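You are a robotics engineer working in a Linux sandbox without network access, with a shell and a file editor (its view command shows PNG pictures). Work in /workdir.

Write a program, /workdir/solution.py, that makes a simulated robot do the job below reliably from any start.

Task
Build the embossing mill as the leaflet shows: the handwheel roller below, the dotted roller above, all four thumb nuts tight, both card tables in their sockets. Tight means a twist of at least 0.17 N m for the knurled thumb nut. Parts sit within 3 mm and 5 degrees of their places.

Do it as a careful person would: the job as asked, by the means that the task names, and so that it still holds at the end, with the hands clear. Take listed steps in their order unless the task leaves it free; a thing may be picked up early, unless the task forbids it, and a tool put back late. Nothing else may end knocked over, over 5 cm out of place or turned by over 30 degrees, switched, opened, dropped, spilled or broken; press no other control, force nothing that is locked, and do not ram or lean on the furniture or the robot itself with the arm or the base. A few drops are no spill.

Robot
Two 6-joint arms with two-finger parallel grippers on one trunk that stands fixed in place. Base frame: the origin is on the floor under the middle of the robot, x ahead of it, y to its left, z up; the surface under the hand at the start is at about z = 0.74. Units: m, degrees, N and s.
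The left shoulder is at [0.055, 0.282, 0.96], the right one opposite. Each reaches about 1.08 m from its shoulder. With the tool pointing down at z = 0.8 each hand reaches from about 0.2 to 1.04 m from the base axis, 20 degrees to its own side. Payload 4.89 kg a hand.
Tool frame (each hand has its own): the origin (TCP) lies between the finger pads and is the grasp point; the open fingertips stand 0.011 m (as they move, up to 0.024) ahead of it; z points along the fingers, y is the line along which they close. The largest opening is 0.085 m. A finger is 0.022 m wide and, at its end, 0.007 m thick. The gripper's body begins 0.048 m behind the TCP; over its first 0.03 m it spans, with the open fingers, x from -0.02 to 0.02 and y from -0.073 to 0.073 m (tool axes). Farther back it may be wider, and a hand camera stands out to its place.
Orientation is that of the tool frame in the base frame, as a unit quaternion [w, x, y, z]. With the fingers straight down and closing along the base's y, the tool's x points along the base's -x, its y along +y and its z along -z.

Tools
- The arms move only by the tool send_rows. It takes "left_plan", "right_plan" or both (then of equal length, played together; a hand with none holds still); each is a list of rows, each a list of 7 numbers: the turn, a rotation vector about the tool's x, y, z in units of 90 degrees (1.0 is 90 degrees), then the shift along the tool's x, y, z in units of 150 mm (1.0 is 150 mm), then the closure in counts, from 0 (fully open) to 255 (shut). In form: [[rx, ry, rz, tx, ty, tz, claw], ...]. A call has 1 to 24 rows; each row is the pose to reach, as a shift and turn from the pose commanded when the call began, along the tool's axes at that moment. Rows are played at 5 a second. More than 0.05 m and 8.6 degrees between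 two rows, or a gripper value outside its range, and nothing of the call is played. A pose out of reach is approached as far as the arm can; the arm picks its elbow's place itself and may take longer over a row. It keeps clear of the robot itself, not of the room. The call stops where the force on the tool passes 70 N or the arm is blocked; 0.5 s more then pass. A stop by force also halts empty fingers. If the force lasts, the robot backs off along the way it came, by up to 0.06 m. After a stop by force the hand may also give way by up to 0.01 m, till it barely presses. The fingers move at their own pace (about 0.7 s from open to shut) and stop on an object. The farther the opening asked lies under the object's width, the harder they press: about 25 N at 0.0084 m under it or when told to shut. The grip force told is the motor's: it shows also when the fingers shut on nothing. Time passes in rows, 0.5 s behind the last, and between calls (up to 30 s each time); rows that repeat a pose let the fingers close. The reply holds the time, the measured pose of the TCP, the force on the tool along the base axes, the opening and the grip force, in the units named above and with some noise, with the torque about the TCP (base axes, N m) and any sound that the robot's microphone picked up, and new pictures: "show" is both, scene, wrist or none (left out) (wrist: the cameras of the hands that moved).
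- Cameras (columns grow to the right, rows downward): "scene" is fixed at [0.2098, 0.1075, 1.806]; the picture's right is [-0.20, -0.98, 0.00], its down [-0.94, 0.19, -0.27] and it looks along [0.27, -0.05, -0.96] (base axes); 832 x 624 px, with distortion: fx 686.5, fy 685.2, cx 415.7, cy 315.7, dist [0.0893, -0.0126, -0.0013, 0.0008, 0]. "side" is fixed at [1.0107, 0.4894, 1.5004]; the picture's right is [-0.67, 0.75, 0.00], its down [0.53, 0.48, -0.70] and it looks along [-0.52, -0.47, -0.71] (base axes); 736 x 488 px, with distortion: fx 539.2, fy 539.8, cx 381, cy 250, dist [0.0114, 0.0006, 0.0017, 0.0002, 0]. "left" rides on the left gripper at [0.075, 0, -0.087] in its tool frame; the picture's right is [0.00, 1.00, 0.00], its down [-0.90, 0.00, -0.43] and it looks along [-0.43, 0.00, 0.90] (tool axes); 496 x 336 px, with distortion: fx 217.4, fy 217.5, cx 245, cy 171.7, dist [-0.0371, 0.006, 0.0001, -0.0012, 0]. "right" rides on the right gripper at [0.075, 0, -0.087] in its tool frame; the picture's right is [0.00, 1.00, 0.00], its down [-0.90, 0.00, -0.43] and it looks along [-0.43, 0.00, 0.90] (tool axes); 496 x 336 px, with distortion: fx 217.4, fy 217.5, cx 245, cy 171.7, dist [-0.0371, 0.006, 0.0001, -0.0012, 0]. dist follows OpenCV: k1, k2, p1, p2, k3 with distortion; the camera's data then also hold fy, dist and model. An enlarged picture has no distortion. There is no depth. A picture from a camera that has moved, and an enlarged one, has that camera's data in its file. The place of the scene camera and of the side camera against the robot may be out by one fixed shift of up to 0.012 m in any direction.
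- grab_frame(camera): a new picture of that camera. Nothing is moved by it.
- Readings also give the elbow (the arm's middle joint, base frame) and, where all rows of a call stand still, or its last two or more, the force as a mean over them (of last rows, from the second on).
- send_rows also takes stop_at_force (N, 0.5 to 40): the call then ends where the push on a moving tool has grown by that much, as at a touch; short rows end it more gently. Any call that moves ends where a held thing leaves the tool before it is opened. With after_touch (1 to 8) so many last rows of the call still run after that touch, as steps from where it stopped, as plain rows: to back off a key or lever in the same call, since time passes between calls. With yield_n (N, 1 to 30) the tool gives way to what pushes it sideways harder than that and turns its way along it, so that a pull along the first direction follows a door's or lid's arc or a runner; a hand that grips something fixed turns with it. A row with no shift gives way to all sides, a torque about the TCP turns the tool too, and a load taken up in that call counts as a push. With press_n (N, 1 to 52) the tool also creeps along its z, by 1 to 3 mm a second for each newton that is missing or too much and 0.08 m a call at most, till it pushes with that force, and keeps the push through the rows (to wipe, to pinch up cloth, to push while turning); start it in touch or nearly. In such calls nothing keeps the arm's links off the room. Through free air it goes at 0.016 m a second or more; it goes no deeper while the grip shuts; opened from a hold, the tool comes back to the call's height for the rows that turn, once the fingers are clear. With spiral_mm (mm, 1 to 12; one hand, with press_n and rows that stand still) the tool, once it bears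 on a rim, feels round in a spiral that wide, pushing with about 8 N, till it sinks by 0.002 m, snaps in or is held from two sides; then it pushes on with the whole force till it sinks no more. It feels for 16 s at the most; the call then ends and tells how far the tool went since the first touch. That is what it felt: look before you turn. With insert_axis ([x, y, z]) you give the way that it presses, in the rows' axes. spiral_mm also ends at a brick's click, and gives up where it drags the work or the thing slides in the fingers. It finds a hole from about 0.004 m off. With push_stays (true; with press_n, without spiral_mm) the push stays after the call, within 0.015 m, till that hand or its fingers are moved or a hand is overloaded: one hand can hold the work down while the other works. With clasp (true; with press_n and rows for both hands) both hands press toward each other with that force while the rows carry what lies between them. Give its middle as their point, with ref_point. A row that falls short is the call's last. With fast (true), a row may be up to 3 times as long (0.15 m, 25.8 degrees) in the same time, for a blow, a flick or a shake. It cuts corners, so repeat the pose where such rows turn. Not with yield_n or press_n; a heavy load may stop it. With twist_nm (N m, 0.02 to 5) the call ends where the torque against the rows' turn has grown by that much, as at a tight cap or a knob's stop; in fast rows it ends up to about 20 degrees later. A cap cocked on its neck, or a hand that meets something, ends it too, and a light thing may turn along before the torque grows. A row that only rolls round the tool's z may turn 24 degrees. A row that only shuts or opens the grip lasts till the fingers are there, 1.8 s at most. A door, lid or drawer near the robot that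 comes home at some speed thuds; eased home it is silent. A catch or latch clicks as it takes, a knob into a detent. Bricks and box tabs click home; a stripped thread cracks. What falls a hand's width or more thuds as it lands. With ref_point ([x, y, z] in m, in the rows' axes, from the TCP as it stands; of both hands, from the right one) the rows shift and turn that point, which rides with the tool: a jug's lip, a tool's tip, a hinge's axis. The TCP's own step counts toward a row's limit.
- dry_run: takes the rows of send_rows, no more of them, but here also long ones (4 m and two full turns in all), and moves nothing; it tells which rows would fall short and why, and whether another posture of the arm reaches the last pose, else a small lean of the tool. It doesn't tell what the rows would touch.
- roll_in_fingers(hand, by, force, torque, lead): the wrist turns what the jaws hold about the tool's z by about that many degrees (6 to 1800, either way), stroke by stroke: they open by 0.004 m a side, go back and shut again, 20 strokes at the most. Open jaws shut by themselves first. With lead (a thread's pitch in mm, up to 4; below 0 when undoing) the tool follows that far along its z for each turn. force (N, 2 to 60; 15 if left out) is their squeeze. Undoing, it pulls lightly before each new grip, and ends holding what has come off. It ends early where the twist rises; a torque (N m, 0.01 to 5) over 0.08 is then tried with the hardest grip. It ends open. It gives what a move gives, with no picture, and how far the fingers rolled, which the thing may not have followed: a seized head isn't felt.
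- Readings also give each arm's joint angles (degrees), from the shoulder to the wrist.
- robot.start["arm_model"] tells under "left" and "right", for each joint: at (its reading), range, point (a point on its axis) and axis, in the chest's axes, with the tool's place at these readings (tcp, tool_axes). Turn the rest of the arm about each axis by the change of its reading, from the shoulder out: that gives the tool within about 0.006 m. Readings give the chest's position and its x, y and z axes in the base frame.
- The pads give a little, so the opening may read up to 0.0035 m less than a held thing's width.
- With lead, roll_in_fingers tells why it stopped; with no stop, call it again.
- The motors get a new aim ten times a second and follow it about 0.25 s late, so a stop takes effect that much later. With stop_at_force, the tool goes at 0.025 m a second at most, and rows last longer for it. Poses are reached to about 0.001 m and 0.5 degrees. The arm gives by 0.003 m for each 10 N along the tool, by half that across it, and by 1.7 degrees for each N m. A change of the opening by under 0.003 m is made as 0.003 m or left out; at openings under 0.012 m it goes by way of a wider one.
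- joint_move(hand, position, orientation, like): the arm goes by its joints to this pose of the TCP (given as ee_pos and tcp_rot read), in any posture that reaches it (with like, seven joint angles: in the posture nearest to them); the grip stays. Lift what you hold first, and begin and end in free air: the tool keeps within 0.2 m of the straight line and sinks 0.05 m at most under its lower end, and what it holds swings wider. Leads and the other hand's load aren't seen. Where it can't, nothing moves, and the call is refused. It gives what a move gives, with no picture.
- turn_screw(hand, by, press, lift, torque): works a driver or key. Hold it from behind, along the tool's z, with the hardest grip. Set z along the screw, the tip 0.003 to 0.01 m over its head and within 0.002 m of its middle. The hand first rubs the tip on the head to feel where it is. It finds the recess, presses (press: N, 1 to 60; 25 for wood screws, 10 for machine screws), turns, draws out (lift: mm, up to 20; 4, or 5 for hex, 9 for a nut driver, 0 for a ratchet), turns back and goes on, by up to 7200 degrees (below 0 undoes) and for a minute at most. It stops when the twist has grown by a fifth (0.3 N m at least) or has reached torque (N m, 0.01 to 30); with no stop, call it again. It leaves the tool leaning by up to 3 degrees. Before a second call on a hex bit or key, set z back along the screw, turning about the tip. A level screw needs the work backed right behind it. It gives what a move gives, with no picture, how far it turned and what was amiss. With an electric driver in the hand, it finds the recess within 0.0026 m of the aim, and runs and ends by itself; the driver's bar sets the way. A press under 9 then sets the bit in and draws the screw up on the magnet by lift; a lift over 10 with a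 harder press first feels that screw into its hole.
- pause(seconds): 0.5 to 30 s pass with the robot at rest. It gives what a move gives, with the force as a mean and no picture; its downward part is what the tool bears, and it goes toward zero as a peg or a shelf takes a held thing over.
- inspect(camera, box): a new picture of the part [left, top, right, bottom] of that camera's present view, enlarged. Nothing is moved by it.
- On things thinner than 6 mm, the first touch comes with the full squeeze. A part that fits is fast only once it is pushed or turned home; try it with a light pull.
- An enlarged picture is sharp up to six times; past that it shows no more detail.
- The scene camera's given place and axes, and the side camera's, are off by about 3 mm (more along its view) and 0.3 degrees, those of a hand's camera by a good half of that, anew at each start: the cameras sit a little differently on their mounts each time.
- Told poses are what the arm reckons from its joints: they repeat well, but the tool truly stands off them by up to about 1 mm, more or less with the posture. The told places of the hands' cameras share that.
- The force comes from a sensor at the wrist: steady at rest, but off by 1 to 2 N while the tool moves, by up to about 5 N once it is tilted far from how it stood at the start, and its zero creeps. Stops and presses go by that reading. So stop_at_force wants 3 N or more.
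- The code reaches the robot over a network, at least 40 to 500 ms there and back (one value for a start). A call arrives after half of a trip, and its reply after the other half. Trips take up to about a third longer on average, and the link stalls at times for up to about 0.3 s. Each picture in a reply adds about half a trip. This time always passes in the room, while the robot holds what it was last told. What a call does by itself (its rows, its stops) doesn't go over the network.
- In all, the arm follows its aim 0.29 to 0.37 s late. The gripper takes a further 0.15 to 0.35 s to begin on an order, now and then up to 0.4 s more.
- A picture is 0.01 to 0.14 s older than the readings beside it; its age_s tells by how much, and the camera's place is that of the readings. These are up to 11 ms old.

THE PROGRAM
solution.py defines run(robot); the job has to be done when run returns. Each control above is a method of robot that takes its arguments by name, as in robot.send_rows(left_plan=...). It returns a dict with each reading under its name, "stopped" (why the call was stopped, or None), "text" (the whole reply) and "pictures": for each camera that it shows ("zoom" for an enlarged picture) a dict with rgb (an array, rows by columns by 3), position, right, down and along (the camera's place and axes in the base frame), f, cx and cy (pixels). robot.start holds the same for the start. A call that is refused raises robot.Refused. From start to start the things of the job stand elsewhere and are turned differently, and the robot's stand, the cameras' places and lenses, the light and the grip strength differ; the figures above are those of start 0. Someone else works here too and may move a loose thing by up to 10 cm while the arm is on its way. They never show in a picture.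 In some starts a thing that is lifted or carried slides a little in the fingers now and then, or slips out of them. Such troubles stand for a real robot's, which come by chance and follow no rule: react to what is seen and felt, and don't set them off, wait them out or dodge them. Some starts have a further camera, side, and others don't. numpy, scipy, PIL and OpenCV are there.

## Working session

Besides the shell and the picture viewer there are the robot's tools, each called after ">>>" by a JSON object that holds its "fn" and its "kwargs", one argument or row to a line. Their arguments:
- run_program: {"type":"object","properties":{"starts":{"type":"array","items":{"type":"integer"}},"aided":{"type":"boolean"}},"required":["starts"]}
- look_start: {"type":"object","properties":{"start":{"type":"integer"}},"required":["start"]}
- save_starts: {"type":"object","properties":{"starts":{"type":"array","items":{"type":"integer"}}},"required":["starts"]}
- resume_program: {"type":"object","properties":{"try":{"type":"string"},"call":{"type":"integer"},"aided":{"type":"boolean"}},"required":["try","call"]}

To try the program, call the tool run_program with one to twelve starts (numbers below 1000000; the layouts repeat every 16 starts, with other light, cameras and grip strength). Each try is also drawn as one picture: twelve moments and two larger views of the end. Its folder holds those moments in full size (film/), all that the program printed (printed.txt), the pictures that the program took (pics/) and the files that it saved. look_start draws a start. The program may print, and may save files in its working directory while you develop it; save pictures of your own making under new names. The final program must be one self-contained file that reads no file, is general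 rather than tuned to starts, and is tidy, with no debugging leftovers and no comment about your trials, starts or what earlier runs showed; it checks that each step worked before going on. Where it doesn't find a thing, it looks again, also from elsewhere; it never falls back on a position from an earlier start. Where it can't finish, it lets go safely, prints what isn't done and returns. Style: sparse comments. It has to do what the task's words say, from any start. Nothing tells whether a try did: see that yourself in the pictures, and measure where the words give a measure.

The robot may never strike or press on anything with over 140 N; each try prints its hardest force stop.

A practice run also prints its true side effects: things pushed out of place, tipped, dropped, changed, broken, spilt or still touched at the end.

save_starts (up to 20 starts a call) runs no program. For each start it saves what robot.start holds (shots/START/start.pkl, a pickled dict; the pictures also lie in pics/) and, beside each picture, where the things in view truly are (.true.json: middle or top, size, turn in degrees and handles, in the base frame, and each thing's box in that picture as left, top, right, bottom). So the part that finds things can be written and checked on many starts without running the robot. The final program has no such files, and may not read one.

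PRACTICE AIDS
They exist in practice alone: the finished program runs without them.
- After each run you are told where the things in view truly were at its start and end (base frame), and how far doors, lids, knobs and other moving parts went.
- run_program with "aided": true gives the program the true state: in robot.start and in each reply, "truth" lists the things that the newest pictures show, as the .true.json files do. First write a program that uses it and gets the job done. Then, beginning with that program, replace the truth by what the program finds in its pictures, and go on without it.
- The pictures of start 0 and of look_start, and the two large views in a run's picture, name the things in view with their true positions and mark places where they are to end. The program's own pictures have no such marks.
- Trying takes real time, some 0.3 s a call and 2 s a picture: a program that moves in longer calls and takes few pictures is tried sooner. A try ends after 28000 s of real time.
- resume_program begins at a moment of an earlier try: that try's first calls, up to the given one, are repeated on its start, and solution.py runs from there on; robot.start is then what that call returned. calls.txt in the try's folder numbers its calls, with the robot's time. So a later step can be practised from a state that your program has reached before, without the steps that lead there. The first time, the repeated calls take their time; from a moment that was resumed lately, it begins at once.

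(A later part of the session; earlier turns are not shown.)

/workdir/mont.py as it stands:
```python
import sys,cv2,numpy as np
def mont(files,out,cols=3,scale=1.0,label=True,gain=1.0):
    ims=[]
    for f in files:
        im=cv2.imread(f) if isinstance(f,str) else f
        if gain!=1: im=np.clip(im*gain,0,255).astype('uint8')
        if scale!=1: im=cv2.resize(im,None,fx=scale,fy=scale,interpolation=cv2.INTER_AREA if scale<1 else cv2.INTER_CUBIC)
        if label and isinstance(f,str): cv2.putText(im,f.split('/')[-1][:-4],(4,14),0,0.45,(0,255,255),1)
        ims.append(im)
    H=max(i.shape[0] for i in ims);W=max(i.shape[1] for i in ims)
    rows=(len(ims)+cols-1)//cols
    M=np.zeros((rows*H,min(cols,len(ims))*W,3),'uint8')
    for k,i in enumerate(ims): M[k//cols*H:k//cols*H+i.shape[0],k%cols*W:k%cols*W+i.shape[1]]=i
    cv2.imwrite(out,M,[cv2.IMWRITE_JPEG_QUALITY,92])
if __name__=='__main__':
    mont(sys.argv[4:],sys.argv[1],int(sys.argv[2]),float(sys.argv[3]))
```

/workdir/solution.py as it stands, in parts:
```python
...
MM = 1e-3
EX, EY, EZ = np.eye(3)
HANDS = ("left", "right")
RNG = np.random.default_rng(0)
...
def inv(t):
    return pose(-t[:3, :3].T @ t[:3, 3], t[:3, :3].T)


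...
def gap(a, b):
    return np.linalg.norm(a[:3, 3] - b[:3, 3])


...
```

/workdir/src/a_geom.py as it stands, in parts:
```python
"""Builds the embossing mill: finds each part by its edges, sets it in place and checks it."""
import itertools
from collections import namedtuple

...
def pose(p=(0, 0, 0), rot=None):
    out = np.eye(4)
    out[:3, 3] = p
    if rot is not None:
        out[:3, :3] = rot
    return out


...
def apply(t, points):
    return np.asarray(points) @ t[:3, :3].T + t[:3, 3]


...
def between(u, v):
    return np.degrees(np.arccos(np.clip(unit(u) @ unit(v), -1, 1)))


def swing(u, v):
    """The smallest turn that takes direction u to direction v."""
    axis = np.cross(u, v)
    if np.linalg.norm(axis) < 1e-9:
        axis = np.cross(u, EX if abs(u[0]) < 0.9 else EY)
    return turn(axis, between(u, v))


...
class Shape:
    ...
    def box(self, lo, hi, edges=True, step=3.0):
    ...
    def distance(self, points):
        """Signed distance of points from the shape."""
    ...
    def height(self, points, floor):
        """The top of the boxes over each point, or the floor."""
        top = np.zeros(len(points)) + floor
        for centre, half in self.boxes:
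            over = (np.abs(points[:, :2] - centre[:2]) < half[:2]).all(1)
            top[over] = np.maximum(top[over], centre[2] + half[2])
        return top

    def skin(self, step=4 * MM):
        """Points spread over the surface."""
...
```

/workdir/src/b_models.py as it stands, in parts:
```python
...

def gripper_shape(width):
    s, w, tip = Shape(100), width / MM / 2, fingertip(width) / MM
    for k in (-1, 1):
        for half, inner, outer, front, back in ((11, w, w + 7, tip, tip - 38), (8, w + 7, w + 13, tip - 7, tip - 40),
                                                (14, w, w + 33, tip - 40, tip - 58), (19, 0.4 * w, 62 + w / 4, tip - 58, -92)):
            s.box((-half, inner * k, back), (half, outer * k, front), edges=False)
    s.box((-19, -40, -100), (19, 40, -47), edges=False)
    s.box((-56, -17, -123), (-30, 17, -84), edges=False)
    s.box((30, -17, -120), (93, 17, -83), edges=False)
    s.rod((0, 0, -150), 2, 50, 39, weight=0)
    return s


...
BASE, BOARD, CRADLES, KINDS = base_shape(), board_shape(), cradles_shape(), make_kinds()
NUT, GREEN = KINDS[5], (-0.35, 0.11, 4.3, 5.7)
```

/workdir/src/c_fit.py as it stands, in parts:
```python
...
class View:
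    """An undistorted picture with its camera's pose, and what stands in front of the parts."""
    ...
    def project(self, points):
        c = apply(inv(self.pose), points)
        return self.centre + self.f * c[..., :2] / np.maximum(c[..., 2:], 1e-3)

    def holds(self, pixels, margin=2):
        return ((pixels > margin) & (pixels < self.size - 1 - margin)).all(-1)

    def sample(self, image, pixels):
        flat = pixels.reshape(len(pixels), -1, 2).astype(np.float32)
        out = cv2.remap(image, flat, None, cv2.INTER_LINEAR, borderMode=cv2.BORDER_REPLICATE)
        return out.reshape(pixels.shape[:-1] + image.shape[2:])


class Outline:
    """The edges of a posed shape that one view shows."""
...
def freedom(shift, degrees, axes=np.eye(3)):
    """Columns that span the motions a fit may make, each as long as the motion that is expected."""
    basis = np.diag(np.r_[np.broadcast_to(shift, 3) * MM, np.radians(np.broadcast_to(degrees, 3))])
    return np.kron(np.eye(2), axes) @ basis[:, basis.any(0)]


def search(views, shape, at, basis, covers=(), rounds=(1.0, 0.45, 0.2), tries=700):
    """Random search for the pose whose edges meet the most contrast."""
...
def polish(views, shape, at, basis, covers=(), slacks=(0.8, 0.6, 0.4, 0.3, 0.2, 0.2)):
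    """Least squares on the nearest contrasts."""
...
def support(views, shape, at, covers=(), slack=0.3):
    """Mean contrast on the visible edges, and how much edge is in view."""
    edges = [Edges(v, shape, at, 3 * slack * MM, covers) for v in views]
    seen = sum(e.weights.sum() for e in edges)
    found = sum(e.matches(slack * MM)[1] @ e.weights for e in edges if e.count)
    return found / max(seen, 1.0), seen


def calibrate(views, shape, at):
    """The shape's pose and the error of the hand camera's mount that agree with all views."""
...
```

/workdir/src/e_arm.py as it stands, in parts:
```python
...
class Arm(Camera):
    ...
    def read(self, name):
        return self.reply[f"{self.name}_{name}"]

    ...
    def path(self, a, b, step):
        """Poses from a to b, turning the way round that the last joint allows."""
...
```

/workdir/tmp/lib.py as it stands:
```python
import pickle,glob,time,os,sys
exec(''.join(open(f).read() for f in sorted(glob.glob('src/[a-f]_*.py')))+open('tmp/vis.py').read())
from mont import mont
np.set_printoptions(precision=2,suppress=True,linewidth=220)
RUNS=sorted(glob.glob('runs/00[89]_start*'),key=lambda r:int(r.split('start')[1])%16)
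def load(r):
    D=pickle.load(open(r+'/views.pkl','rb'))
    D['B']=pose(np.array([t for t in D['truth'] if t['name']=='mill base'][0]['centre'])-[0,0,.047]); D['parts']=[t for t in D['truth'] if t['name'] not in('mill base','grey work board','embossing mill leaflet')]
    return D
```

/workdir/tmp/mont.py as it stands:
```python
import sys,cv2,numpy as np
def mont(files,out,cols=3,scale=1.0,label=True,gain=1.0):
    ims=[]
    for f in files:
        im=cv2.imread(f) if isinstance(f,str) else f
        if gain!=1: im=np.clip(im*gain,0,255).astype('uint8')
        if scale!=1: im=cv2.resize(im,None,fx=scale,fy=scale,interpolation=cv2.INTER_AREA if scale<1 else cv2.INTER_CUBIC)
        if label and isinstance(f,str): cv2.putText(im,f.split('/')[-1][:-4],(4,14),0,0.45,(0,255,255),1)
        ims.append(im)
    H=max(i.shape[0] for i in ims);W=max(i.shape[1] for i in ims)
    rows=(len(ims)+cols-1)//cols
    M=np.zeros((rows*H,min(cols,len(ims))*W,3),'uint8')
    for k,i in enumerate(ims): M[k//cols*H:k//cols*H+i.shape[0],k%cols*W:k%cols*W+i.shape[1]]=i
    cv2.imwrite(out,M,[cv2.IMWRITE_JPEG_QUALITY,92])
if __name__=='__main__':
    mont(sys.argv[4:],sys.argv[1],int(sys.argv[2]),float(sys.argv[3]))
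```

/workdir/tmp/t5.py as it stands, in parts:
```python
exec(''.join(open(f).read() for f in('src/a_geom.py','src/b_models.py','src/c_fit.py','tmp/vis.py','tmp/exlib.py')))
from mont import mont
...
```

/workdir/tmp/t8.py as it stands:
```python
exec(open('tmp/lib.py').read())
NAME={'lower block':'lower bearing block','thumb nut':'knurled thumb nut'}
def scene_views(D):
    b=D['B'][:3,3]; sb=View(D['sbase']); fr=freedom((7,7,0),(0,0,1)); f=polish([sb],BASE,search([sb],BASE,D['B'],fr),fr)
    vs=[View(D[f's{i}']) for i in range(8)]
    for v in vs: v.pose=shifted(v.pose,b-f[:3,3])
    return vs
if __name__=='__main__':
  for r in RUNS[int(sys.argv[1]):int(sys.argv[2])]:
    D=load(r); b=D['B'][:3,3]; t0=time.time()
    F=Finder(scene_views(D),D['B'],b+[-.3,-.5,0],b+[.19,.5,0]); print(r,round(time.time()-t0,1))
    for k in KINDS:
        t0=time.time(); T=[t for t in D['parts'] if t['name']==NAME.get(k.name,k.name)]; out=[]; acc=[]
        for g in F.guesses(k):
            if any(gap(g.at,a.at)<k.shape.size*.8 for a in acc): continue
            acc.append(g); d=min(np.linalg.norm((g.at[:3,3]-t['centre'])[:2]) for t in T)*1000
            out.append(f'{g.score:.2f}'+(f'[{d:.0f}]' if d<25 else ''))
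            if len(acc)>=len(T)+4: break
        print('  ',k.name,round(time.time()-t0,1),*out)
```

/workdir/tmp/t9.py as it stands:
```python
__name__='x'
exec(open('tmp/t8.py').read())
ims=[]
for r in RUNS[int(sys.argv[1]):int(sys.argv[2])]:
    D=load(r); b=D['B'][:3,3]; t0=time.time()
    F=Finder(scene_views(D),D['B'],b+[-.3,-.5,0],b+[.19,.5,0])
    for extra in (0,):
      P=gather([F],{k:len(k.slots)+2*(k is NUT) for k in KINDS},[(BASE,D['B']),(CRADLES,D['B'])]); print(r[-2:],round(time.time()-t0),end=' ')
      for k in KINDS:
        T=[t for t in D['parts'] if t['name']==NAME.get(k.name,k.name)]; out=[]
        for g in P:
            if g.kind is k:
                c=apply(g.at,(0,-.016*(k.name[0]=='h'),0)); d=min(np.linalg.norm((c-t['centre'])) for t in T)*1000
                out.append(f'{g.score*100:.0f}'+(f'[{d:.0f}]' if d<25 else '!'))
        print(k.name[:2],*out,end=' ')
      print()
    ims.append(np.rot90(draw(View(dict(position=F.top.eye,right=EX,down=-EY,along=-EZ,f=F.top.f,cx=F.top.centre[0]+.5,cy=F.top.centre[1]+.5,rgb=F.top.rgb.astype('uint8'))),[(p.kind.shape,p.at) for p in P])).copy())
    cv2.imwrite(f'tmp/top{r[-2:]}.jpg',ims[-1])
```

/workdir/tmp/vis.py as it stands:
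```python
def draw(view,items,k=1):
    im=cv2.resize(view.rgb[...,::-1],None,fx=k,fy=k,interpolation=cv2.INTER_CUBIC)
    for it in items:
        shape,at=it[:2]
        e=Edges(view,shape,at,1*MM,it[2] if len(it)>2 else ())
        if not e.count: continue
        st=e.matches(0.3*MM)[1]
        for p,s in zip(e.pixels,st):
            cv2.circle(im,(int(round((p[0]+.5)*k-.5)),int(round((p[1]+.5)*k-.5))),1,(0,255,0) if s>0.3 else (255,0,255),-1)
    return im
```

```bash
cd /workdir && cat > src/d_find.py <<'E'


# ---------------------------------------------------------------- finding parts

Part = namedtuple("Part", "kind at score")


def overhead(views, lo, hi, scale):
    """Joins views taken from one place into one that looks straight down, and tells which pixels they fill."""
    eye, size = views[0].eye, np.ceil((hi - lo)[:2] * scale).astype(int)
    x, y = np.meshgrid(lo[0] + np.arange(size[0]) / scale, hi[1] - np.arange(size[1]) / scale)
    level = np.dstack([x, y, np.full_like(x, lo[2])])
    total, weight = 0, 0
    for view in views:
        pixels = view.project(level).astype(np.float32)
        share = np.clip(np.minimum(pixels, view.size - 1 - pixels).min(2), 1e-3, 80).astype(np.float32) ** 2
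        blur = max(0.4 * view.f / (eye[2] - lo[2]) / scale, 0.3)
        total += view.sample(cv2.GaussianBlur(view.rgb.astype(np.float32), (0, 0), blur), pixels) * share[..., None]
        weight += share
    camera = dict(position=eye, right=EX, down=-EY, along=-EZ, f=(eye[2] - lo[2]) * scale,
                  cx=(eye[0] - lo[0]) * scale + 0.5, cy=(hi[1] - eye[1]) * scale + 0.5)
    return View(dict(camera, rgb=total / weight[..., None])), weight > 4


def likeness(log, colour):
    """How well colours (logarithms) agree with: red over green, green over blue, darkest, brightest."""
    red, green, blue = np.moveaxis(log, -1, 0)
    tint = np.hypot(red - green - colour[0], green - blue - colour[1]) / (0.13 + 0.15 * np.hypot(*colour[:2]))
    shade = (green - np.clip(green, colour[2], colour[3])) / 0.2
    return np.exp(-0.5 * (tint ** 4 + shade ** 2))


def colour_match(views, kind, at):
    pixels = [v.project(apply(at, kind.skin)) for v in views]
    shown = np.concatenate([likeness(v.sample(v.log, p[None])[0], kind.colour)[v.holds(p)] for v, p in zip(views, pixels)])
    return min(shown.sum() / (0.55 * max(len(shown), 1)), 1.0)


def over_ground(base, points):
    """How high the points stand over the table top, the board, its cradles and the base plate."""
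    local = apply(inv(base), points)
    plate = (np.abs(local[:, :2]) < (0.064, 0.088)).all(1)
    return local[:, 2] - np.where(plate, 18 * MM, CRADLES.height(local, BOARD.height(local, -9 * MM)))


class Finder:
    """Slides the outlines of the parts over an overhead view, their middles from lo to hi."""
    SCALE, CELL, RIM = 2000, 3, 80

    def __init__(self, views, base, lo, hi):
        self.base, rim = base, self.RIM * self.CELL / self.SCALE
        self.top, filled = overhead(views, np.r_[lo[:2] - rim, base[2, 3] + 0.012], hi + rim, self.SCALE)
        self.filled = filled.astype(np.float32)
        dx, dy = (cv2.Sobel(self.top.log, -1, *d, scale=0.25) for d in ((1, 0), (0, 1)))
        steps = [np.sqrt(np.square(dx * float(np.cos(a)) + dy * float(np.sin(a))).sum(2)) * self.filled
                 for a in np.arange(8) * np.pi / 8]
        maps = []
        for k, step in enumerate(steps):
            beside = cv2.morphologyEx(step, cv2.MORPH_OPEN, np.ones((7, 7)))
            sharp = np.maximum(step - np.maximum(1.3 * steps[k - 4], beside) - 0.015, 0)
            spread = cv2.dilate(sharp / (sharp + 0.05), np.ones((5, 5)))
            maps.append(cv2.GaussianBlur(spread, (0, 0), 1.5)[::self.CELL, ::self.CELL])
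        self.maps = list(np.array(maps) - 0.4 * np.mean(maps, 0))
        self.busy = cv2.dilate(np.clip(np.max(steps, 0) / 0.3 - 0.2, 0, 1), np.ones((3, 3)))

    def spot(self, pixel, z):
        ray = self.top.pose[:3, :3] @ np.r_[(pixel - self.top.centre) / self.top.f, 1]
        return self.top.eye + ray * (z - self.top.eye[2]) / ray[2]

    def slide(self, kind, rot, corner, size, colour):
        """The score of one stance at each cell of a tile."""
        middle = (corner + size / 2) * self.CELL
        at = pose(self.spot(middle, self.base[2, 3] - (kind.skin @ rot[2]).min()), rot)
        outline = Outline(self.top, kind.shape, at, clip=False)
        some = np.searchsorted(np.cumsum(outline.weights), (np.arange(48) + 0.5) / 48 * outline.weights.sum())
        bins = np.rint(np.arctan2(*outline.normals[some].T[::-1]) * 8 / np.pi).astype(int) % 8
        inside = self.top.project(apply(at, 0.85 * kind.skin[np.linspace(0, len(kind.skin) - 1, 14).astype(int)]))

        def mean(images, pixels):
            cells = corner + np.clip(np.rint((pixels - middle) / self.CELL), -self.RIM, self.RIM).astype(int)
            return sum(m[v:v + size[1], u:u + size[0]] for m, (u, v) in zip(images, cells)) / len(cells)

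        return mean([self.maps[k] for k in bins], outline.pixels[some]) * np.minimum(mean([colour] * 14, inside) / 0.55, 1)

    def guesses(self, kind):
        """Rough poses, the likeliest first."""
        colour = (likeness(self.top.log, kind.colour) * self.filled)[::self.CELL, ::self.CELL].astype(np.float32)
        cells, found = np.array(colour.shape[::-1]) - 2 * self.RIM, []
        count = np.ceil(cells / (160 * (self.top.eye[2] - self.base[2, 3]) + 30)).astype(int)
        size = cells // count
        for corner, rest in itertools.product(self.RIM + np.argwhere(np.ones(count)) * size, kind.rests):
            if colour[corner[1]:, corner[0]:][:size[1], :size[0]].sum() < 20:
                continue
            stances = kind.stances(self.base[:3, :3] @ rest)
            scores = np.array([self.slide(kind, rot, corner, size, colour) for rot in stances])
            best = scores.max(0) * (1 if rest is kind.rests[0] else 0.88)
            for v, u in np.argwhere((best >= ndimage.maximum_filter(best, 9)) & (best > 0.12)):
                found.append((best[v, u], (corner + (u, v)) * self.CELL, stances[scores[:, v, u].argmax()]))
        for score, pixel, rot in sorted(found, key=lambda f: -f[0]):
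            at = pose(self.spot(pixel, self.base[2, 3] + 0.012), rot)
            at[:3, 3] = self.spot(pixel, at[2, 3] - np.percentile(over_ground(self.base, apply(at, kind.skin)), 2))
            yield Part(kind, at, score)

    def clutter(self, part):
        """Contrast within the part's silhouette that none of its edges explains."""
        inside = self.top.project(apply(part.at, part.kind.skin))
        edges = Outline(self.top, part.kind.shape, part.at, clip=False).pixels
        return self.top.sample(self.busy, inside[None])[0] @ (cdist(inside, edges).min(1) > 4) / len(inside)


def refit(views, kind, at, shift, tilt, spin, covers=()):
    """The best pose near a guess. A turn about a round part's own axis doesn't show."""
    basis = freedom(shift, (tilt, tilt, spin))
    if kind.axis is not None:
        basis[3:] -= np.outer(at[:3, kind.axis], at[:3, kind.axis] @ basis[3:])
    at = polish(views, kind.shape, search(views, kind.shape, at, basis, covers), basis, covers)
    return Part(kind, at, support(views, kind.shape, at, covers)[0] * colour_match(views, kind, at))


def clashes(part, solids):
    """Whether the part would reach well into one of the solids."""
    points = apply(part.at, np.vstack([np.zeros(3), part.kind.skin[::5]]))
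    depths = [shape.distance(apply(inv(at), points)) for shape, at in solids]
    return any(d[0] < 2 * MM or (d < -1.5 * MM).mean() > 0.08 for d in depths)


def gather(finders, wanted, solids, refuted):
    """The best parts that the finders show, as many of each kind as are wanted, large kinds first."""
    parts, solids = [], list(solids)
    for kind in sorted(wanted, key=lambda k: -k.shape.size):
        fits, covers = [], [(shape, at, MM) for shape, at in solids]
        for finder in finders:
            tried = [p.at for p in refuted if p.kind is kind] * 2
            limit = len(tried) + 3 * wanted[kind] + 4
            for guess in finder.guesses(kind):
                x, y, _ = apply(inv(finder.base), guess.at[:3, 3])
                fresh = sum(gap(guess.at, t) < 0.8 * kind.shape.size for t in tried) < 2
                if fresh and x > -0.27 and (x < 0.14 or abs(y) > 0.27) and not clashes(guess, solids):
                    tried.append(guess.at)
                    fit = refit([finder.top], kind, guess.at, (1.5, 1.5, 0.5), 3, 2, covers)
                    fits.append(fit._replace(score=(fit.score + guess.score - finder.clutter(fit)) / 2))
                if len(tried) >= limit:
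                    break
        for fit in sorted(fits, key=lambda f: -f.score):
            if sum(p.kind is kind for p in parts) < wanted[kind] and fit.score > 0.3 and not clashes(fit, solids):
                parts.append(fit)
                solids.append((kind.shape, fit.at))
    return parts


def identify(views, base, kind, near, covers):
    """The exact pose of a part that lies near a point, from close views."""
    def evidence(part):
        return (part.score - 0.25) * support(views, kind.shape, part.at, covers)[1]

    guesses = itertools.islice(Finder(views[:1], base, near - 0.03, near + 0.03).guesses(kind), 8)
    fits = [refit(views, kind, g.at, (2, 2, 4), 6, 3, covers) for g in guesses]
    if not fits:
        return Part(kind, pose(near), 0.0)
    fits = sorted(fits, key=evidence)[-3:]
    best = max(fits + [refit(views, kind, f.at, (1.5, 1.5, 3), 7, 2, covers) for f in fits], key=evidence)
    up = best.at[2, :3]
    square = np.round(up)
    if kind.shape.size < 0.08 and between(up, square) < (6 if kind is NUT else 3):
        level = pose(best.at[:3, 3], swing(best.at[:3, :3] @ square, EZ) @ best.at[:3, :3])
        return refit(views, kind, level, 0.4, 0, 0.4, covers)
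    return best
E
sed -i 's/(CRADLES,D\[.B.\])\])/(CRADLES,D["B"])],[])/; s/b+\[-.3,-.5,0\],b+\[.19,.5,0\]/b+[-.275,-.48,0],b+[.17,.48,0]/' tmp/t9.py
cat > tmp/t10.py <<'E'
exec(open('tmp/lib.py').read())
KN={{'lower block':'lower bearing block','thumb nut':'knurled thumb nut'}.get(k.name,k.name):k for k in KINDS}
def calib(D):
    if not os.path.exists(D['r']+'/cal.pkl'):
        pickle.dump({h:calibrate([View(D[f'{h}{i}']) for i in range(5)],BASE,D['B']) for h in HANDS},open(D['r']+'/cal.pkl','wb'))
    return pickle.load(open(D['r']+'/cal.pkl','rb'))
if __name__=='__main__':
  res=[]
  for r in RUNS[int(sys.argv[1]):int(sys.argv[2])]:
    D=load(r); D['r']=r; C=calib(D); print(r[-2:],[(C[h][0][:3,3]-D['B'][:3,3])*1000 for h in HANDS]); bad=[]
    for k in D:
        if k.startswith('look') and k.endswith('_0'):
            t=D[k]['thing']; h=D[k]['hand']; kind=KN[t['name']]; zs=[D[k],D[k[:-1]+'1']]; vs=[View(z,C[h][1]) for z in zs]
            for v,z in zip(vs,zs): v.covers=[(gripper_shape(.085),z['tool'],MM)]
            t0=time.time(); p=identify(vs,C[h][0],kind,np.array(t['centre'])+RNG.normal(0,.004,3),[])
            c=apply(p.at,(0,-.016*(kind.name[0]=='h'),0)); d=(c-t['centre'])*1000-(C[h][0][:3,3]-D['B'][:3,3])*1000
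            tilt=between(p.at[:3,2],EZ) if kind.axis!=1 else abs(90-between(p.at[:3,1],EZ))
            if kind.name[0]=='s': tilt=min(tilt,180-tilt)
            res.append((kind.name,p.score,*d,tilt-t['tilt'],time.time()-t0))
            if np.linalg.norm(d)>2.2 or abs(tilt-t['tilt'])>2 or p.score<.42:
                print('  ',k,kind.name,round(p.score,2),d,'tilt',round(tilt,1),t['tilt']); cv2.imwrite(f'tmp/bad{r[-2:]}_{k}.jpg',np.vstack([draw(v,[(kind.shape,p.at)]) for v in vs]))
  for k in KINDS:
    a=np.array([x[1:] for x in res if x[0]==k.name]); print(k.name,'score',np.percentile(a[:,0],[0,50]),'d',np.median(a[:,1:4],0),a[:,1:4].std(0),'t',a[:,-1].mean().round(1))
E
rm -f tmp/bad*; python3 tmp/t10.py 0 7 > tmp/o1 & python3 tmp/t10.py 7 14 > tmp/o2; wait; cat tmp/o1 tmp/o2
```

```text
32 [array([-0.77, -0.55,  0.16]), array([-1.21, -0.56, -0.68])]
   look7_0 dotted roller 0.0 [ 0.31  4.18 -0.89] tilt 0.0 0
   look12_0 thumb nut 0.0 [ -5.9  -16.62   4.78] tilt 90.0 0
   look2_0 spacer block 0.0 [31.19 15.15 -0.11] tilt 0.0 0
   look11_0 thumb nut 0.0 [ -0.67 -22.4    4.56] tilt 90.0 0
   look10_0 thumb nut 0.0 [ 13.52 -23.46   4.66] tilt 90.0 0
   look4_0 bearing cap 0.0 [ 0.12  3.1  30.93] tilt 90.0 0
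   look8_0 card table 0.0 [-1.3   1.99  3.47] tilt 45.0 0
   look3_0 spacer block 0.0 [-34.92   4.03   0.19] tilt 0.0 0
   look0_0 lower block 0.0 [ 1.94  4.41 28.92] tilt 90.0 0
   look6_0 handwheel roller 0.0 [ 20.37 -18.04  -3.02] tilt 0.0 0
   look13_0 thumb nut 0.0 [-13.21  26.65   8.67] tilt 90.0 51
   look5_0 bearing cap 0.0 [-3.94  3.53 31.18] tilt 90.0 0
   look9_0 card table 0.0 [ -1.41 -20.82   3.11] tilt 13.0 0
   look1_0 lower block 0.0 [26.36  7.92 32.09] tilt 90.0 15
34 [array([ 0.03,  0.23, -0.02]), array([ 0.81,  0.12, -0.65])]
   look13_0 thumb nut 0.0 [-8.84 15.93  4.61] tilt 90.0 0
   look11_0 thumb nut 0.0 [-17.61   4.06   4.66] tilt 90.0 0
   look2_0 spacer block 0.0 [-24.04  -6.67  28.8 ] tilt 90.0 90
   look7_0 dotted roller 0.0 [ 0.95 17.28  7.22] tilt 0.0 0
   look3_0 spacer block 0.0 [  0.02 -23.28  25.95] tilt 90.0 0
   look10_0 thumb nut 0.0 [ -5.6  -16.38   4.6 ] tilt 90.0 0
   look4_0 bearing cap 0.0 [-17.33   4.25  30.89] tilt 90.0 0
   look8_0 card table 0.0 [ 24.2  -15.66   1.87] tilt 90.0 0
   look0_0 lower block 0.0 [-0.98 12.55 28.93] tilt 90.0 0
   look1_0 lower block 0.0 [  2.98 -12.38  29.18] tilt 90.0 0
   look6_0 handwheel roller 0.0 [17.34 -2.44  3.31] tilt 0.0 4
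   look5_0 bearing cap 0.0 [-12.02  13.02  31.09] tilt 90.0 0
   look9_0 card table 0.0 [-3.07 29.58  0.72] tilt 0.0 0
19 [array([ 0.51, -0.66,  0.43]), array([-1.  ,  0.2 ,  0.28])]
   look7_0 dotted roller 0.0 [  1.19 -16.58   7.19] tilt 0.0 0
   look4_0 bearing cap 0.0 [-3.47 -3.42 30.92] tilt 90.0 0
   look11_0 thumb nut 0.0 [-20.01 -21.15   4.68] tilt 90.0 0
   look10_0 thumb nut 0.0 [-5.69 15.81  4.52] tilt 90.0 0
   look0_0 lower block 0.0 [ 7.1  32.66 -0.16] tilt 0.0 0
   look8_0 card table 0.0 [13.79  0.05  0.43] tilt 0.0 0
   look2_0 spacer block 0.0 [28.02 24.57 25.9 ] tilt 90.0 0
   look13_0 thumb nut 0.0 [-0.76 17.55  4.71] tilt 90.0 0
   look5_0 bearing cap 0.0 [13.53 23.49 31.13] tilt 90.0 0
   look6_0 handwheel roller 0.0 [23.09  5.55  4.43] tilt 0.0 4
   look1_0 lower block 0.0 [12.38 -2.76 29.12] tilt 90.0 0
   look12_0 thumb nut 0.0 [-11.09  12.69   4.75] tilt 90.0 0
   look3_0 spacer block 0.0 [  7.97 -15.96  26.24] tilt 90.0 0
   look9_0 card table 0.0 [-0.26  3.02 12.12] tilt 45.0 0
36 [array([-0.13,  0.72, -0.08]), array([ 0.88,  0.68, -0.24])]
   look10_0 thumb nut 0.0 [-19.9   22.56   4.69] tilt 90.0 0
   look7_0 dotted roller 0.0 [  0.61 -16.97   7.29] tilt 0.0 0
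   look4_0 bearing cap 0.0 [ 1.4  -1.22  1.92] tilt 90.0 0
   look8_0 card table 0.0 [ 2.1   6.54 12.03] tilt 45.0 0
   look0_0 lower block 0.0 [10.38  7.65 28.98] tilt 90.0 0
   look11_0 thumb nut 0.0 [-13.35 -14.86  10.85] tilt 90.0 22
   look2_0 spacer block 0.0 [1.94 2.16 3.11] tilt 0.0 90
   look6_0 handwheel roller 0.0 [-6.81 -8.76  3.29] tilt 0.0 4
   look13_0 thumb nut 0.0 [ -4.27 -15.98   4.63] tilt 90.0 0
   look3_0 spacer block 0.0 [-16.21 -22.97  25.93] tilt 90.0 0
   look9_0 card table 0.0 [ 8.4   0.02 11.81] tilt 45.0 0
   look12_0 thumb nut 0.0 [-14.38  -6.38   4.84] tilt 90.0 0
   look1_0 lower block 0.0 [-0.11 10.26 28.98] tilt 90.0 0
   look5_0 bearing cap 0.0 [ 0.24  0.96 -0.04] tilt 180.0 0
37 [array([-0.76, -0.18, -0.17]), array([-0.01,  1.17, -0.64])]
   look10_0 thumb nut 0.0 [-23.4  -28.24   4.76] tilt 90.0 0
   look7_0 dotted roller 0.0 [  1.13 -17.3   10.57] tilt 0.0 0
   look2_0 spacer block 0.0 [17.54  1.18 26.13] tilt 90.0 0
   look0_0 lower block 0.0 [ 4.92 -1.75 29.18] tilt 90.0 0
   look11_0 thumb nut 0.0 [3.58 2.98 5.03] tilt 90.0 0
   look8_0 card table 0.0 [10.2  30.61  2.32] tilt 90.0 0
   look13_0 thumb nut 0.0 [-2.6   1.17  3.12] tilt 45.0 0
   look4_0 bearing cap 0.0 [ 2.2  32.42  1.9 ] tilt 90.0 0
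   look6_0 handwheel roller 0.0 [21.93  1.29 -4.68] tilt 0.0 0
   look5_0 bearing cap 0.0 [ -0.56 -15.29  30.78] tilt 90.0 0
   look12_0 thumb nut 0.0 [ 6.6  21.73  4.6 ] tilt 90.0 0
   look1_0 lower block 0.0 [ 4.85  4.1  28.72] tilt 90.0 0
   look9_0 card table 0.0 [ 1.04 25.47 11.7 ] tilt 45.0 0
   look3_0 spacer block 0.0 [ 5.33 18.06  2.69] tilt 0.0 90
38 [array([-0.2 ,  0.03, -0.12]), array([ 0.17, -0.9 , -1.16])]
   look10_0 thumb nut 0.0 [ 9.78 21.95  4.75] tilt 90.0 0
   look11_0 thumb nut 0.0 [4.1  1.09 4.71] tilt 90.0 0
   look7_0 dotted roller 0.0 [ 18.01   5.3  -13.  ] tilt 0.0 0
   look4_0 bearing cap 0.0 [1.64 0.63 1.99] tilt 90.0 0
   look0_0 lower block 0.0 [ 2.67 17.95 28.98] tilt 90.0 0
   look2_0 spacer block 0.0 [ 1.79 -4.11 -2.03] tilt 90.0 12
   look8_0 card table 0.0 [-0.7   7.65  5.95] tilt 45.0 12
   look12_0 thumb nut 0.0 [10.82 13.07  4.93] tilt 90.0 0
   look6_0 handwheel roller 0.0 [16.17 18.02  5.92] tilt 0.1 0
   look5_0 bearing cap 0.0 [ 3.48  1.8  31.18] tilt 90.0 0
   look1_0 lower block 0.0 [11.26  6.95 29.2 ] tilt 90.0 0
   look13_0 thumb nut 0.0 [-14.65  16.31  13.89] tilt 90.0 0
   look9_0 card table 0.0 [26.09 12.38  2.33] tilt 90.0 0
   look3_0 spacer block 0.0 [-20.71   7.43  28.34] tilt 90.0 11
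39 [array([-0.05, -0.51,  0.09]), array([-0.85,  0.33, -0.56])]
   look13_0 thumb nut 0.0 [ 0.64 16.36  4.61] tilt 90.0 0
   look2_0 spacer block 0.0 [-35.14  11.47  -3.3 ] tilt 90.0 0
   look7_0 dotted roller 0.0 [ 0.8  25.03  7.12] tilt 0.1 0
   look0_0 lower block 0.0 [26.29 -5.98 28.86] tilt 90.0 0
   look4_0 bearing cap 0.0 [ 0.73 18.   31.67] tilt 90.0 12
   look10_0 thumb nut 0.0 [ -9.35 -13.46   4.4 ] tilt 90.0 0
   look8_0 card table 0.0 [ 3.54 -4.87 11.67] tilt 45.0 0
   look11_0 thumb nut 0.0 [-19.32   4.82   4.38] tilt 90.0 0
   look12_0 thumb nut 0.0 [ 4.31 21.19  4.83] tilt 90.0 0
   look6_0 handwheel roller 0.0 [19.46 -4.5  10.68] tilt 0.0 0
   look5_0 bearing cap 0.0 [-16.61   0.38  31.14] tilt 90.0 0
   look1_0 lower block 0.0 [-3.35  1.17 27.31] tilt 90.0 10
   look3_0 spacer block 0.0 [-7.41  1.28 26.27] tilt 90.0 0
   look9_0 card table 0.0 [-10.53   9.49  10.14] tilt 45.0 0
lower block score [0. 0.] d [ 4.88  5.68 28.98] [ 8.83 10.59  7.6 ] t 0.3
handwheel roller score [0. 0.] d [19.46 -2.44  3.31] [ 9.55 10.52  4.85] t 0.4
spacer block score [0. 0.] d [ 0.91  1.72 25.91] [20.36 14.   13.28] t 0.2
dotted roller score [0. 0.] d [0.95 4.18 7.19] [ 6.02 16.18  7.52] t 0.3
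bearing cap score [0. 0.] d [ 0.18  2.45 30.92] [ 7.96 11.69 13.4 ] t 0.3
thumb nut score [0. 0.] d [-5.69  4.06  4.69] [10.16 16.96  2.19] t 0.2
card table score [0. 0.] d [1.57 4.78 4.71] [10.01 14.64  4.67] t 0.6
40 [array([-0.6 ,  0.63,  0.09]), array([ 0.28,  0.6 , -0.71])]
   look12_0 thumb nut 0.0 [-4.12 15.32  4.74] tilt 90.0 0
   look0_0 lower block 0.0 [  2.52 -24.06  28.99] tilt 90.0 0
   look7_0 dotted roller 0.0 [  1.71 -16.14  10.2 ] tilt 0.0 0
   look10_0 thumb nut 0.0 [  2.14 -15.92   4.78] tilt 90.0 0
   look11_0 thumb nut 0.0 [ 31.46 -30.75   4.77] tilt 90.0 0
   look8_0 card table 0.0 [-1.79  2.03 12.06] tilt 45.0 0
   look4_0 bearing cap 0.0 [-10.09 -12.14  34.09] tilt 90.0 11
   look2_0 spacer block 0.0 [ 14.67 -19.1   26.09] tilt 90.0 0
   look3_0 spacer block 0.0 [  3.39 -16.67  25.95] tilt 90.0 0
   look6_0 handwheel roller 0.0 [-13.87  -2.06   3.48] tilt 0.0 4
   look13_0 thumb nut 0.0 [-16.24   4.28   4.69] tilt 90.0 0
   look5_0 bearing cap 0.0 [ 7.95 -8.17 30.94] tilt 90.0 0
   look9_0 card table 0.0 [12.66  7.74 32.91] tilt 90.0 0
   look1_0 lower block 0.0 [25.03  0.24 28.9 ] tilt 90.0 0
25 [array([ 0.31, -0.41,  0.14]), array([ 0.83, -0.2 , -0.5 ])]
   look7_0 dotted roller 0.0 [ 2.13 17.67  9.71] tilt 0.1 0
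   look2_0 spacer block 0.0 [-24.57   4.27  25.26] tilt 90.0 0
   look4_0 bearing cap 0.0 [1.9  0.92 1.99] tilt 90.0 0
   look10_0 thumb nut 0.0 [ 9.12 10.09  0.41] tilt 0.0 0
   look11_0 thumb nut 0.0 [ 7.42 10.84  0.16] tilt 0.0 0
   look0_0 lower block 0.0 [-15.1   31.17  -0.52] tilt 0.0 0
   look8_0 card table 0.0 [-0.09 -3.57  6.85] tilt 45.0 0
   look13_0 thumb nut 0.0 [16.12 -2.41  4.42] tilt 90.0 0
   look6_0 handwheel roller 0.0 [12.91  1.81  8.8 ] tilt 0.1 0
   look5_0 bearing cap 0.0 [2.2  0.09 2.08] tilt 90.0 0
   look3_0 spacer block 0.0 [-21.15   2.15  26.23] tilt 90.0 0
   look1_0 lower block 0.0 [-34.54   1.4    0.43] tilt 90.0 0
   look12_0 thumb nut 0.0 [  9.22 -15.19   5.08] tilt 90.0 0
   look9_0 card table 0.0 [-22.21 -23.93   2.53] tilt 90.0 0
42 [array([-0.11, -0.37, -0.07]), array([-0.1 ,  0.69, -0.69])]
   look13_0 thumb nut 0.0 [-21.04   6.56  34.05] tilt 90.0 0
   look0_0 lower block 0.0 [ 6.86 -8.41 29.7 ] tilt 90.0 14
   look7_0 dotted roller 0.0 [ 22.1   13.88 -13.22] tilt 0.0 0
   look11_0 thumb nut 0.0 [18.31 -0.93  4.57] tilt 90.0 0
   look4_0 bearing cap 0.0 [19.77  5.17 21.98] tilt 90.0 0
   look2_0 spacer block 0.0 [ 7.84 -5.17 25.72] tilt 90.0 0
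   look8_0 card table 0.0 [ -0.6  -25.99   3.  ] tilt 13.0 0
   look10_0 thumb nut 0.0 [-17.91  22.3   18.96] tilt 90.0 0
   look6_0 handwheel roller 0.0 [-27.16 -37.03  -4.49] tilt 0.0 0
   look3_0 spacer block 0.0 [-16.98  20.54  -3.  ] tilt 90.0 14
   look5_0 bearing cap 0.0 [25.23  9.24 31.04] tilt 90.0 0
   look1_0 lower block 0.0 [ 2.81 15.94 29.04] tilt 90.0 0
   look12_0 thumb nut 0.0 [-16.97  -0.     4.79] tilt 90.0 0
   look9_0 card table 0.0 [ 1.64 20.89 35.08] tilt 90.0 14
43 [array([0.07, 0.1 , 0.26]), array([ 0.06, -0.99, -0.64])]
   look12_0 thumb nut 0.0 [ -2.99 -32.77   4.85] tilt 90.0 0
   look11_0 thumb nut 0.0 [ 1.21 16.12  4.66] tilt 90.0 0
   look7_0 dotted roller 0.0 [  0.37 -17.44   7.26] tilt 0.1 0
   look2_0 spacer block 0.0 [ 0.38 -1.72 -3.3 ] tilt 90.0 0
   look10_0 thumb nut 0.0 [-4.59 16.02  4.38] tilt 90.0 0
   look0_0 lower block 0.0 [28.6  -1.79 28.59] tilt 90.0 0
   look4_0 bearing cap 0.0 [ 2.15 -4.28 30.57] tilt 90.0 0
   look8_0 card table 0.0 [  6.94 -18.36   8.61] tilt 45.0 0
   look13_0 thumb nut 0.0 [-16.15   7.71   0.07] tilt 90.0 0
   look6_0 handwheel roller 0.0 [-26.76  -2.62  -4.51] tilt 0.0 0
   look3_0 spacer block 0.0 [17.22  9.5  26.17] tilt 90.0 0
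   look5_0 bearing cap 0.0 [-2.37 -3.05 31.13] tilt 90.0 0
   look9_0 card table 0.0 [ -4.99 -19.64   5.22] tilt 90.0 12
   look1_0 lower block 0.0 [  0.49 -10.95  29.24] tilt 90.0 0
44 [array([ 0.07, -0.2 ,  0.05]), array([-1.24, -0.64, -1.25])]
   look7_0 dotted roller 0.0 [  1.77 -17.03  10.17] tilt 0.0 0
   look6_0 handwheel roller 0.0 [23.08 -9.45  3.47] tilt 0.0 4
   look0_0 lower block 0.0 [  0.19 -12.29  28.98] tilt 90.0 0
   look11_0 thumb nut 0.0 [-18.02 -16.58  23.98] tilt 90.0 0
   look4_0 bearing cap 0.0 [-15.83  -0.58  -0.03] tilt 0.0 0
   look10_0 thumb nut 0.0 [-2.53 16.08  4.7 ] tilt 90.0 0
   look8_0 card table 0.0 [-27.13  18.39   1.95] tilt 90.0 0
   look2_0 spacer block 0.0 [ 17.84 -21.81  29.26] tilt 90.0 90
   look12_0 thumb nut 0.0 [13.13 29.11 34.87] tilt 90.0 0
   look9_0 card table 0.0 [-2.94  0.81 12.32] tilt 45.0 0
   look1_0 lower block 0.0 [ -0.25 -21.96  29.25] tilt 90.0 0
   look3_0 spacer block 0.0 [-2.86 -0.11 -2.78] tilt 90.0 0
   look13_0 thumb nut 0.0 [  1.03 -21.38   4.89] tilt 90.0 0
   look5_0 bearing cap 0.0 [-13.04  -3.41  31.35] tilt 90.0 0
45 [array([ 0.37, -0.31,  0.36]), array([-0.11, -1.1 , -0.65])]
   look7_0 dotted roller 0.0 [  1.18 -24.54  10.24] tilt 0.0 0
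   look3_0 spacer block 0.0 [27.25  1.05 25.99] tilt 90.0 0
   look10_0 thumb nut 0.0 [ 1.18 34.03  4.8 ] tilt 90.0 0
   look4_0 bearing cap 0.0 [ 2.51 20.88  1.62] tilt 90.0 0
   look0_0 lower block 0.0 [25.8  -4.88 20.04] tilt 90.0 0
   look2_0 spacer block 0.0 [ 1.97 24.98 -0.31] tilt 0.0 0
   look8_0 card table 0.0 [-0.84 -4.91 -1.99] tilt 180.0 16
   look11_0 thumb nut 0.0 [-20.31 -17.94  13.47] tilt 90.0 0
   look12_0 thumb nut 0.0 [ 3.08 21.66  4.83] tilt 90.0 0
   look6_0 handwheel roller 0.0 [ -1.92 -46.06   6.49] tilt 0.0 0
   look13_0 thumb nut 0.0 [  5.13 -36.45   7.99] tilt 90.0 90
   look5_0 bearing cap 0.0 [ 1.   -0.38  2.08] tilt 90.0 0
   look1_0 lower block 0.0 [ 25.52 -24.69   0.12] tilt 0.0 0
   look9_0 card table 0.0 [ 12.27 -12.58   5.17] tilt 90.0 65
46 [array([ 0.53, -0.15, -0.3 ]), array([-0.17,  0.6 , -0.35])]
   look5_0 bearing cap 0.0 [-2.32  0.51 30.75] tilt 90.0 0
   look12_0 thumb nut 0.0 [-16.64  -4.8    4.55] tilt 90.0 0
   look7_0 dotted roller 0.0 [ 1.22 15.64  7.12] tilt 0.0 0
   look2_0 spacer block 0.0 [ 5.6   6.94 26.09] tilt 90.0 0
   look0_0 lower block 0.0 [27.11 -0.1  28.95] tilt 90.0 0
   look11_0 thumb nut 0.0 [ 8.79 13.83  4.6 ] tilt 90.0 0
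   look10_0 thumb nut 0.0 [-19.84 -10.59  13.9 ] tilt 90.0 0
   look8_0 card table 0.0 [3.86 0.49 0.48] tilt 180.0 0
   look4_0 bearing cap 0.0 [-1.26 -1.09 -1.89] tilt 180.0 90
   look6_0 handwheel roller 0.0 [21.55  0.21 -4.63] tilt 0.0 0
   look3_0 spacer block 0.0 [18.41 19.3  -0.03] tilt 0.0 0
   look13_0 thumb nut 0.0 [ 2.85 21.53  4.84] tilt 90.0 0
   look9_0 card table 0.0 [-10.9   -5.64  11.98] tilt 45.0 0
   look1_0 lower block 0.0 [ 7.35 -9.49 28.88] tilt 90.0 0
lower block score [0. 0.] d [ 4.84 -6.65 28.93] [17.49 14.66 11.81] t 0.3
handwheel roller score [0. 0.] d [-1.92 -2.62  3.47] [19.97 18.13  5.28] t 0.4
spacer block score [0. 0.] d [ 4.49  1.6  25.83] [15.11 13.85 13.56] t 0.2
dotted roller score [0. 0.] d [  1.71 -16.14   9.71] [ 7.26 17.3   7.92] t 0.3
bearing cap score [0. 0.] d [ 1.45 -0.48 26.28] [10.77  7.57 14.72] t 0.3
thumb nut score [0. 0.] d [1.1  5.42 4.78] [13.45 18.85  8.89] t 0.2
card table score [0. 0.] d [-0.72 -4.24  6.04] [10.95 14.   10.79] t 0.6
```

```bash
cd /workdir && python3 - <<'E'
s=open('src/b_models.py').read()
s=s.replace("def gripper_shape(width):","@functools.lru_cache(64)\ndef gripper_shape(width, camera=False):").replace("    s.box((30, -17, -120), (93, 17, -83), edges=False)","    if camera:\n        s.box((30, -17, -120), (93, 17, -83), edges=False)")
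open('src/b_models.py','w').write(s)
s=open('src/a_geom.py').read()
s=s.replace("import itertools\n","import functools\nimport itertools\n")
open('src/a_geom.py','w').write(s)
E
rm -f tmp/bad*; python3 tmp/t10.py 0 7 > tmp/o1 & python3 tmp/t10.py 7 14 > tmp/o2; wait; cat tmp/o1 tmp/o2 | grep -v array | head -60
```

```text
   look3_0 spacer block 0.56 [0.43 0.08 0.44] tilt 86.4 90
lower block score [0.67 0.77] d [-0.2   0.11  0.76] [0.19 0.22 0.32] t 1.6
handwheel roller score [0.57 0.58] d [-0.1  -0.15  0.13] [0.17 0.33 0.45] t 2.2
spacer block score [0.56 0.71] d [-0.17 -0.07  0.8 ] [0.29 0.35 0.34] t 1.7
dotted roller score [0.59 0.66] d [ 0.21 -0.08  0.43] [0.16 0.15 0.28] t 1.5
bearing cap score [0.69 0.78] d [-0.18  0.04  0.71] [0.25 0.13 0.34] t 1.5
thumb nut score [0.54 0.61] d [-0.02 -0.12  0.68] [0.24 0.26 0.42] t 0.8
card table score [0.52 0.61] d [ 0.01 -0.09  0.49] [0.28 0.2  0.41] t 2.9
   look4_0 bearing cap 0.68 [-0.12  0.07  0.51] tilt 180.0 0
lower block score [0.68 0.74] d [-0.1  -0.    0.63] [0.29 0.26 0.34] t 1.5
handwheel roller score [0.54 0.6 ] d [ 0.08 -0.2   0.34] [0.22 0.42 0.36] t 2.5
spacer block score [0.63 0.72] d [-0.17  0.01  0.92] [0.27 0.22 0.34] t 1.6
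dotted roller score [0.52 0.6 ] d [ 0.27 -0.01 -0.15] [0.17 0.2  0.31] t 1.5
bearing cap score [0.64 0.7 ] d [-0.13 -0.1   0.65] [0.27 0.26 0.35] t 1.6
thumb nut score [0.49 0.58] d [-0.15  0.06  0.48] [0.23 0.25 0.45] t 0.8
card table score [0.48 0.62] d [-0.07  0.06  0.36] [0.35 0.16 0.62] t 2.9
```

```bash
cd /workdir && python3 mont.py tmp/a.jpg 2 1.3 tmp/bad*; ls tmp/bad*
```

```text
tmp/bad37_look3_0.jpg
tmp/bad44_look4_0.jpg
```

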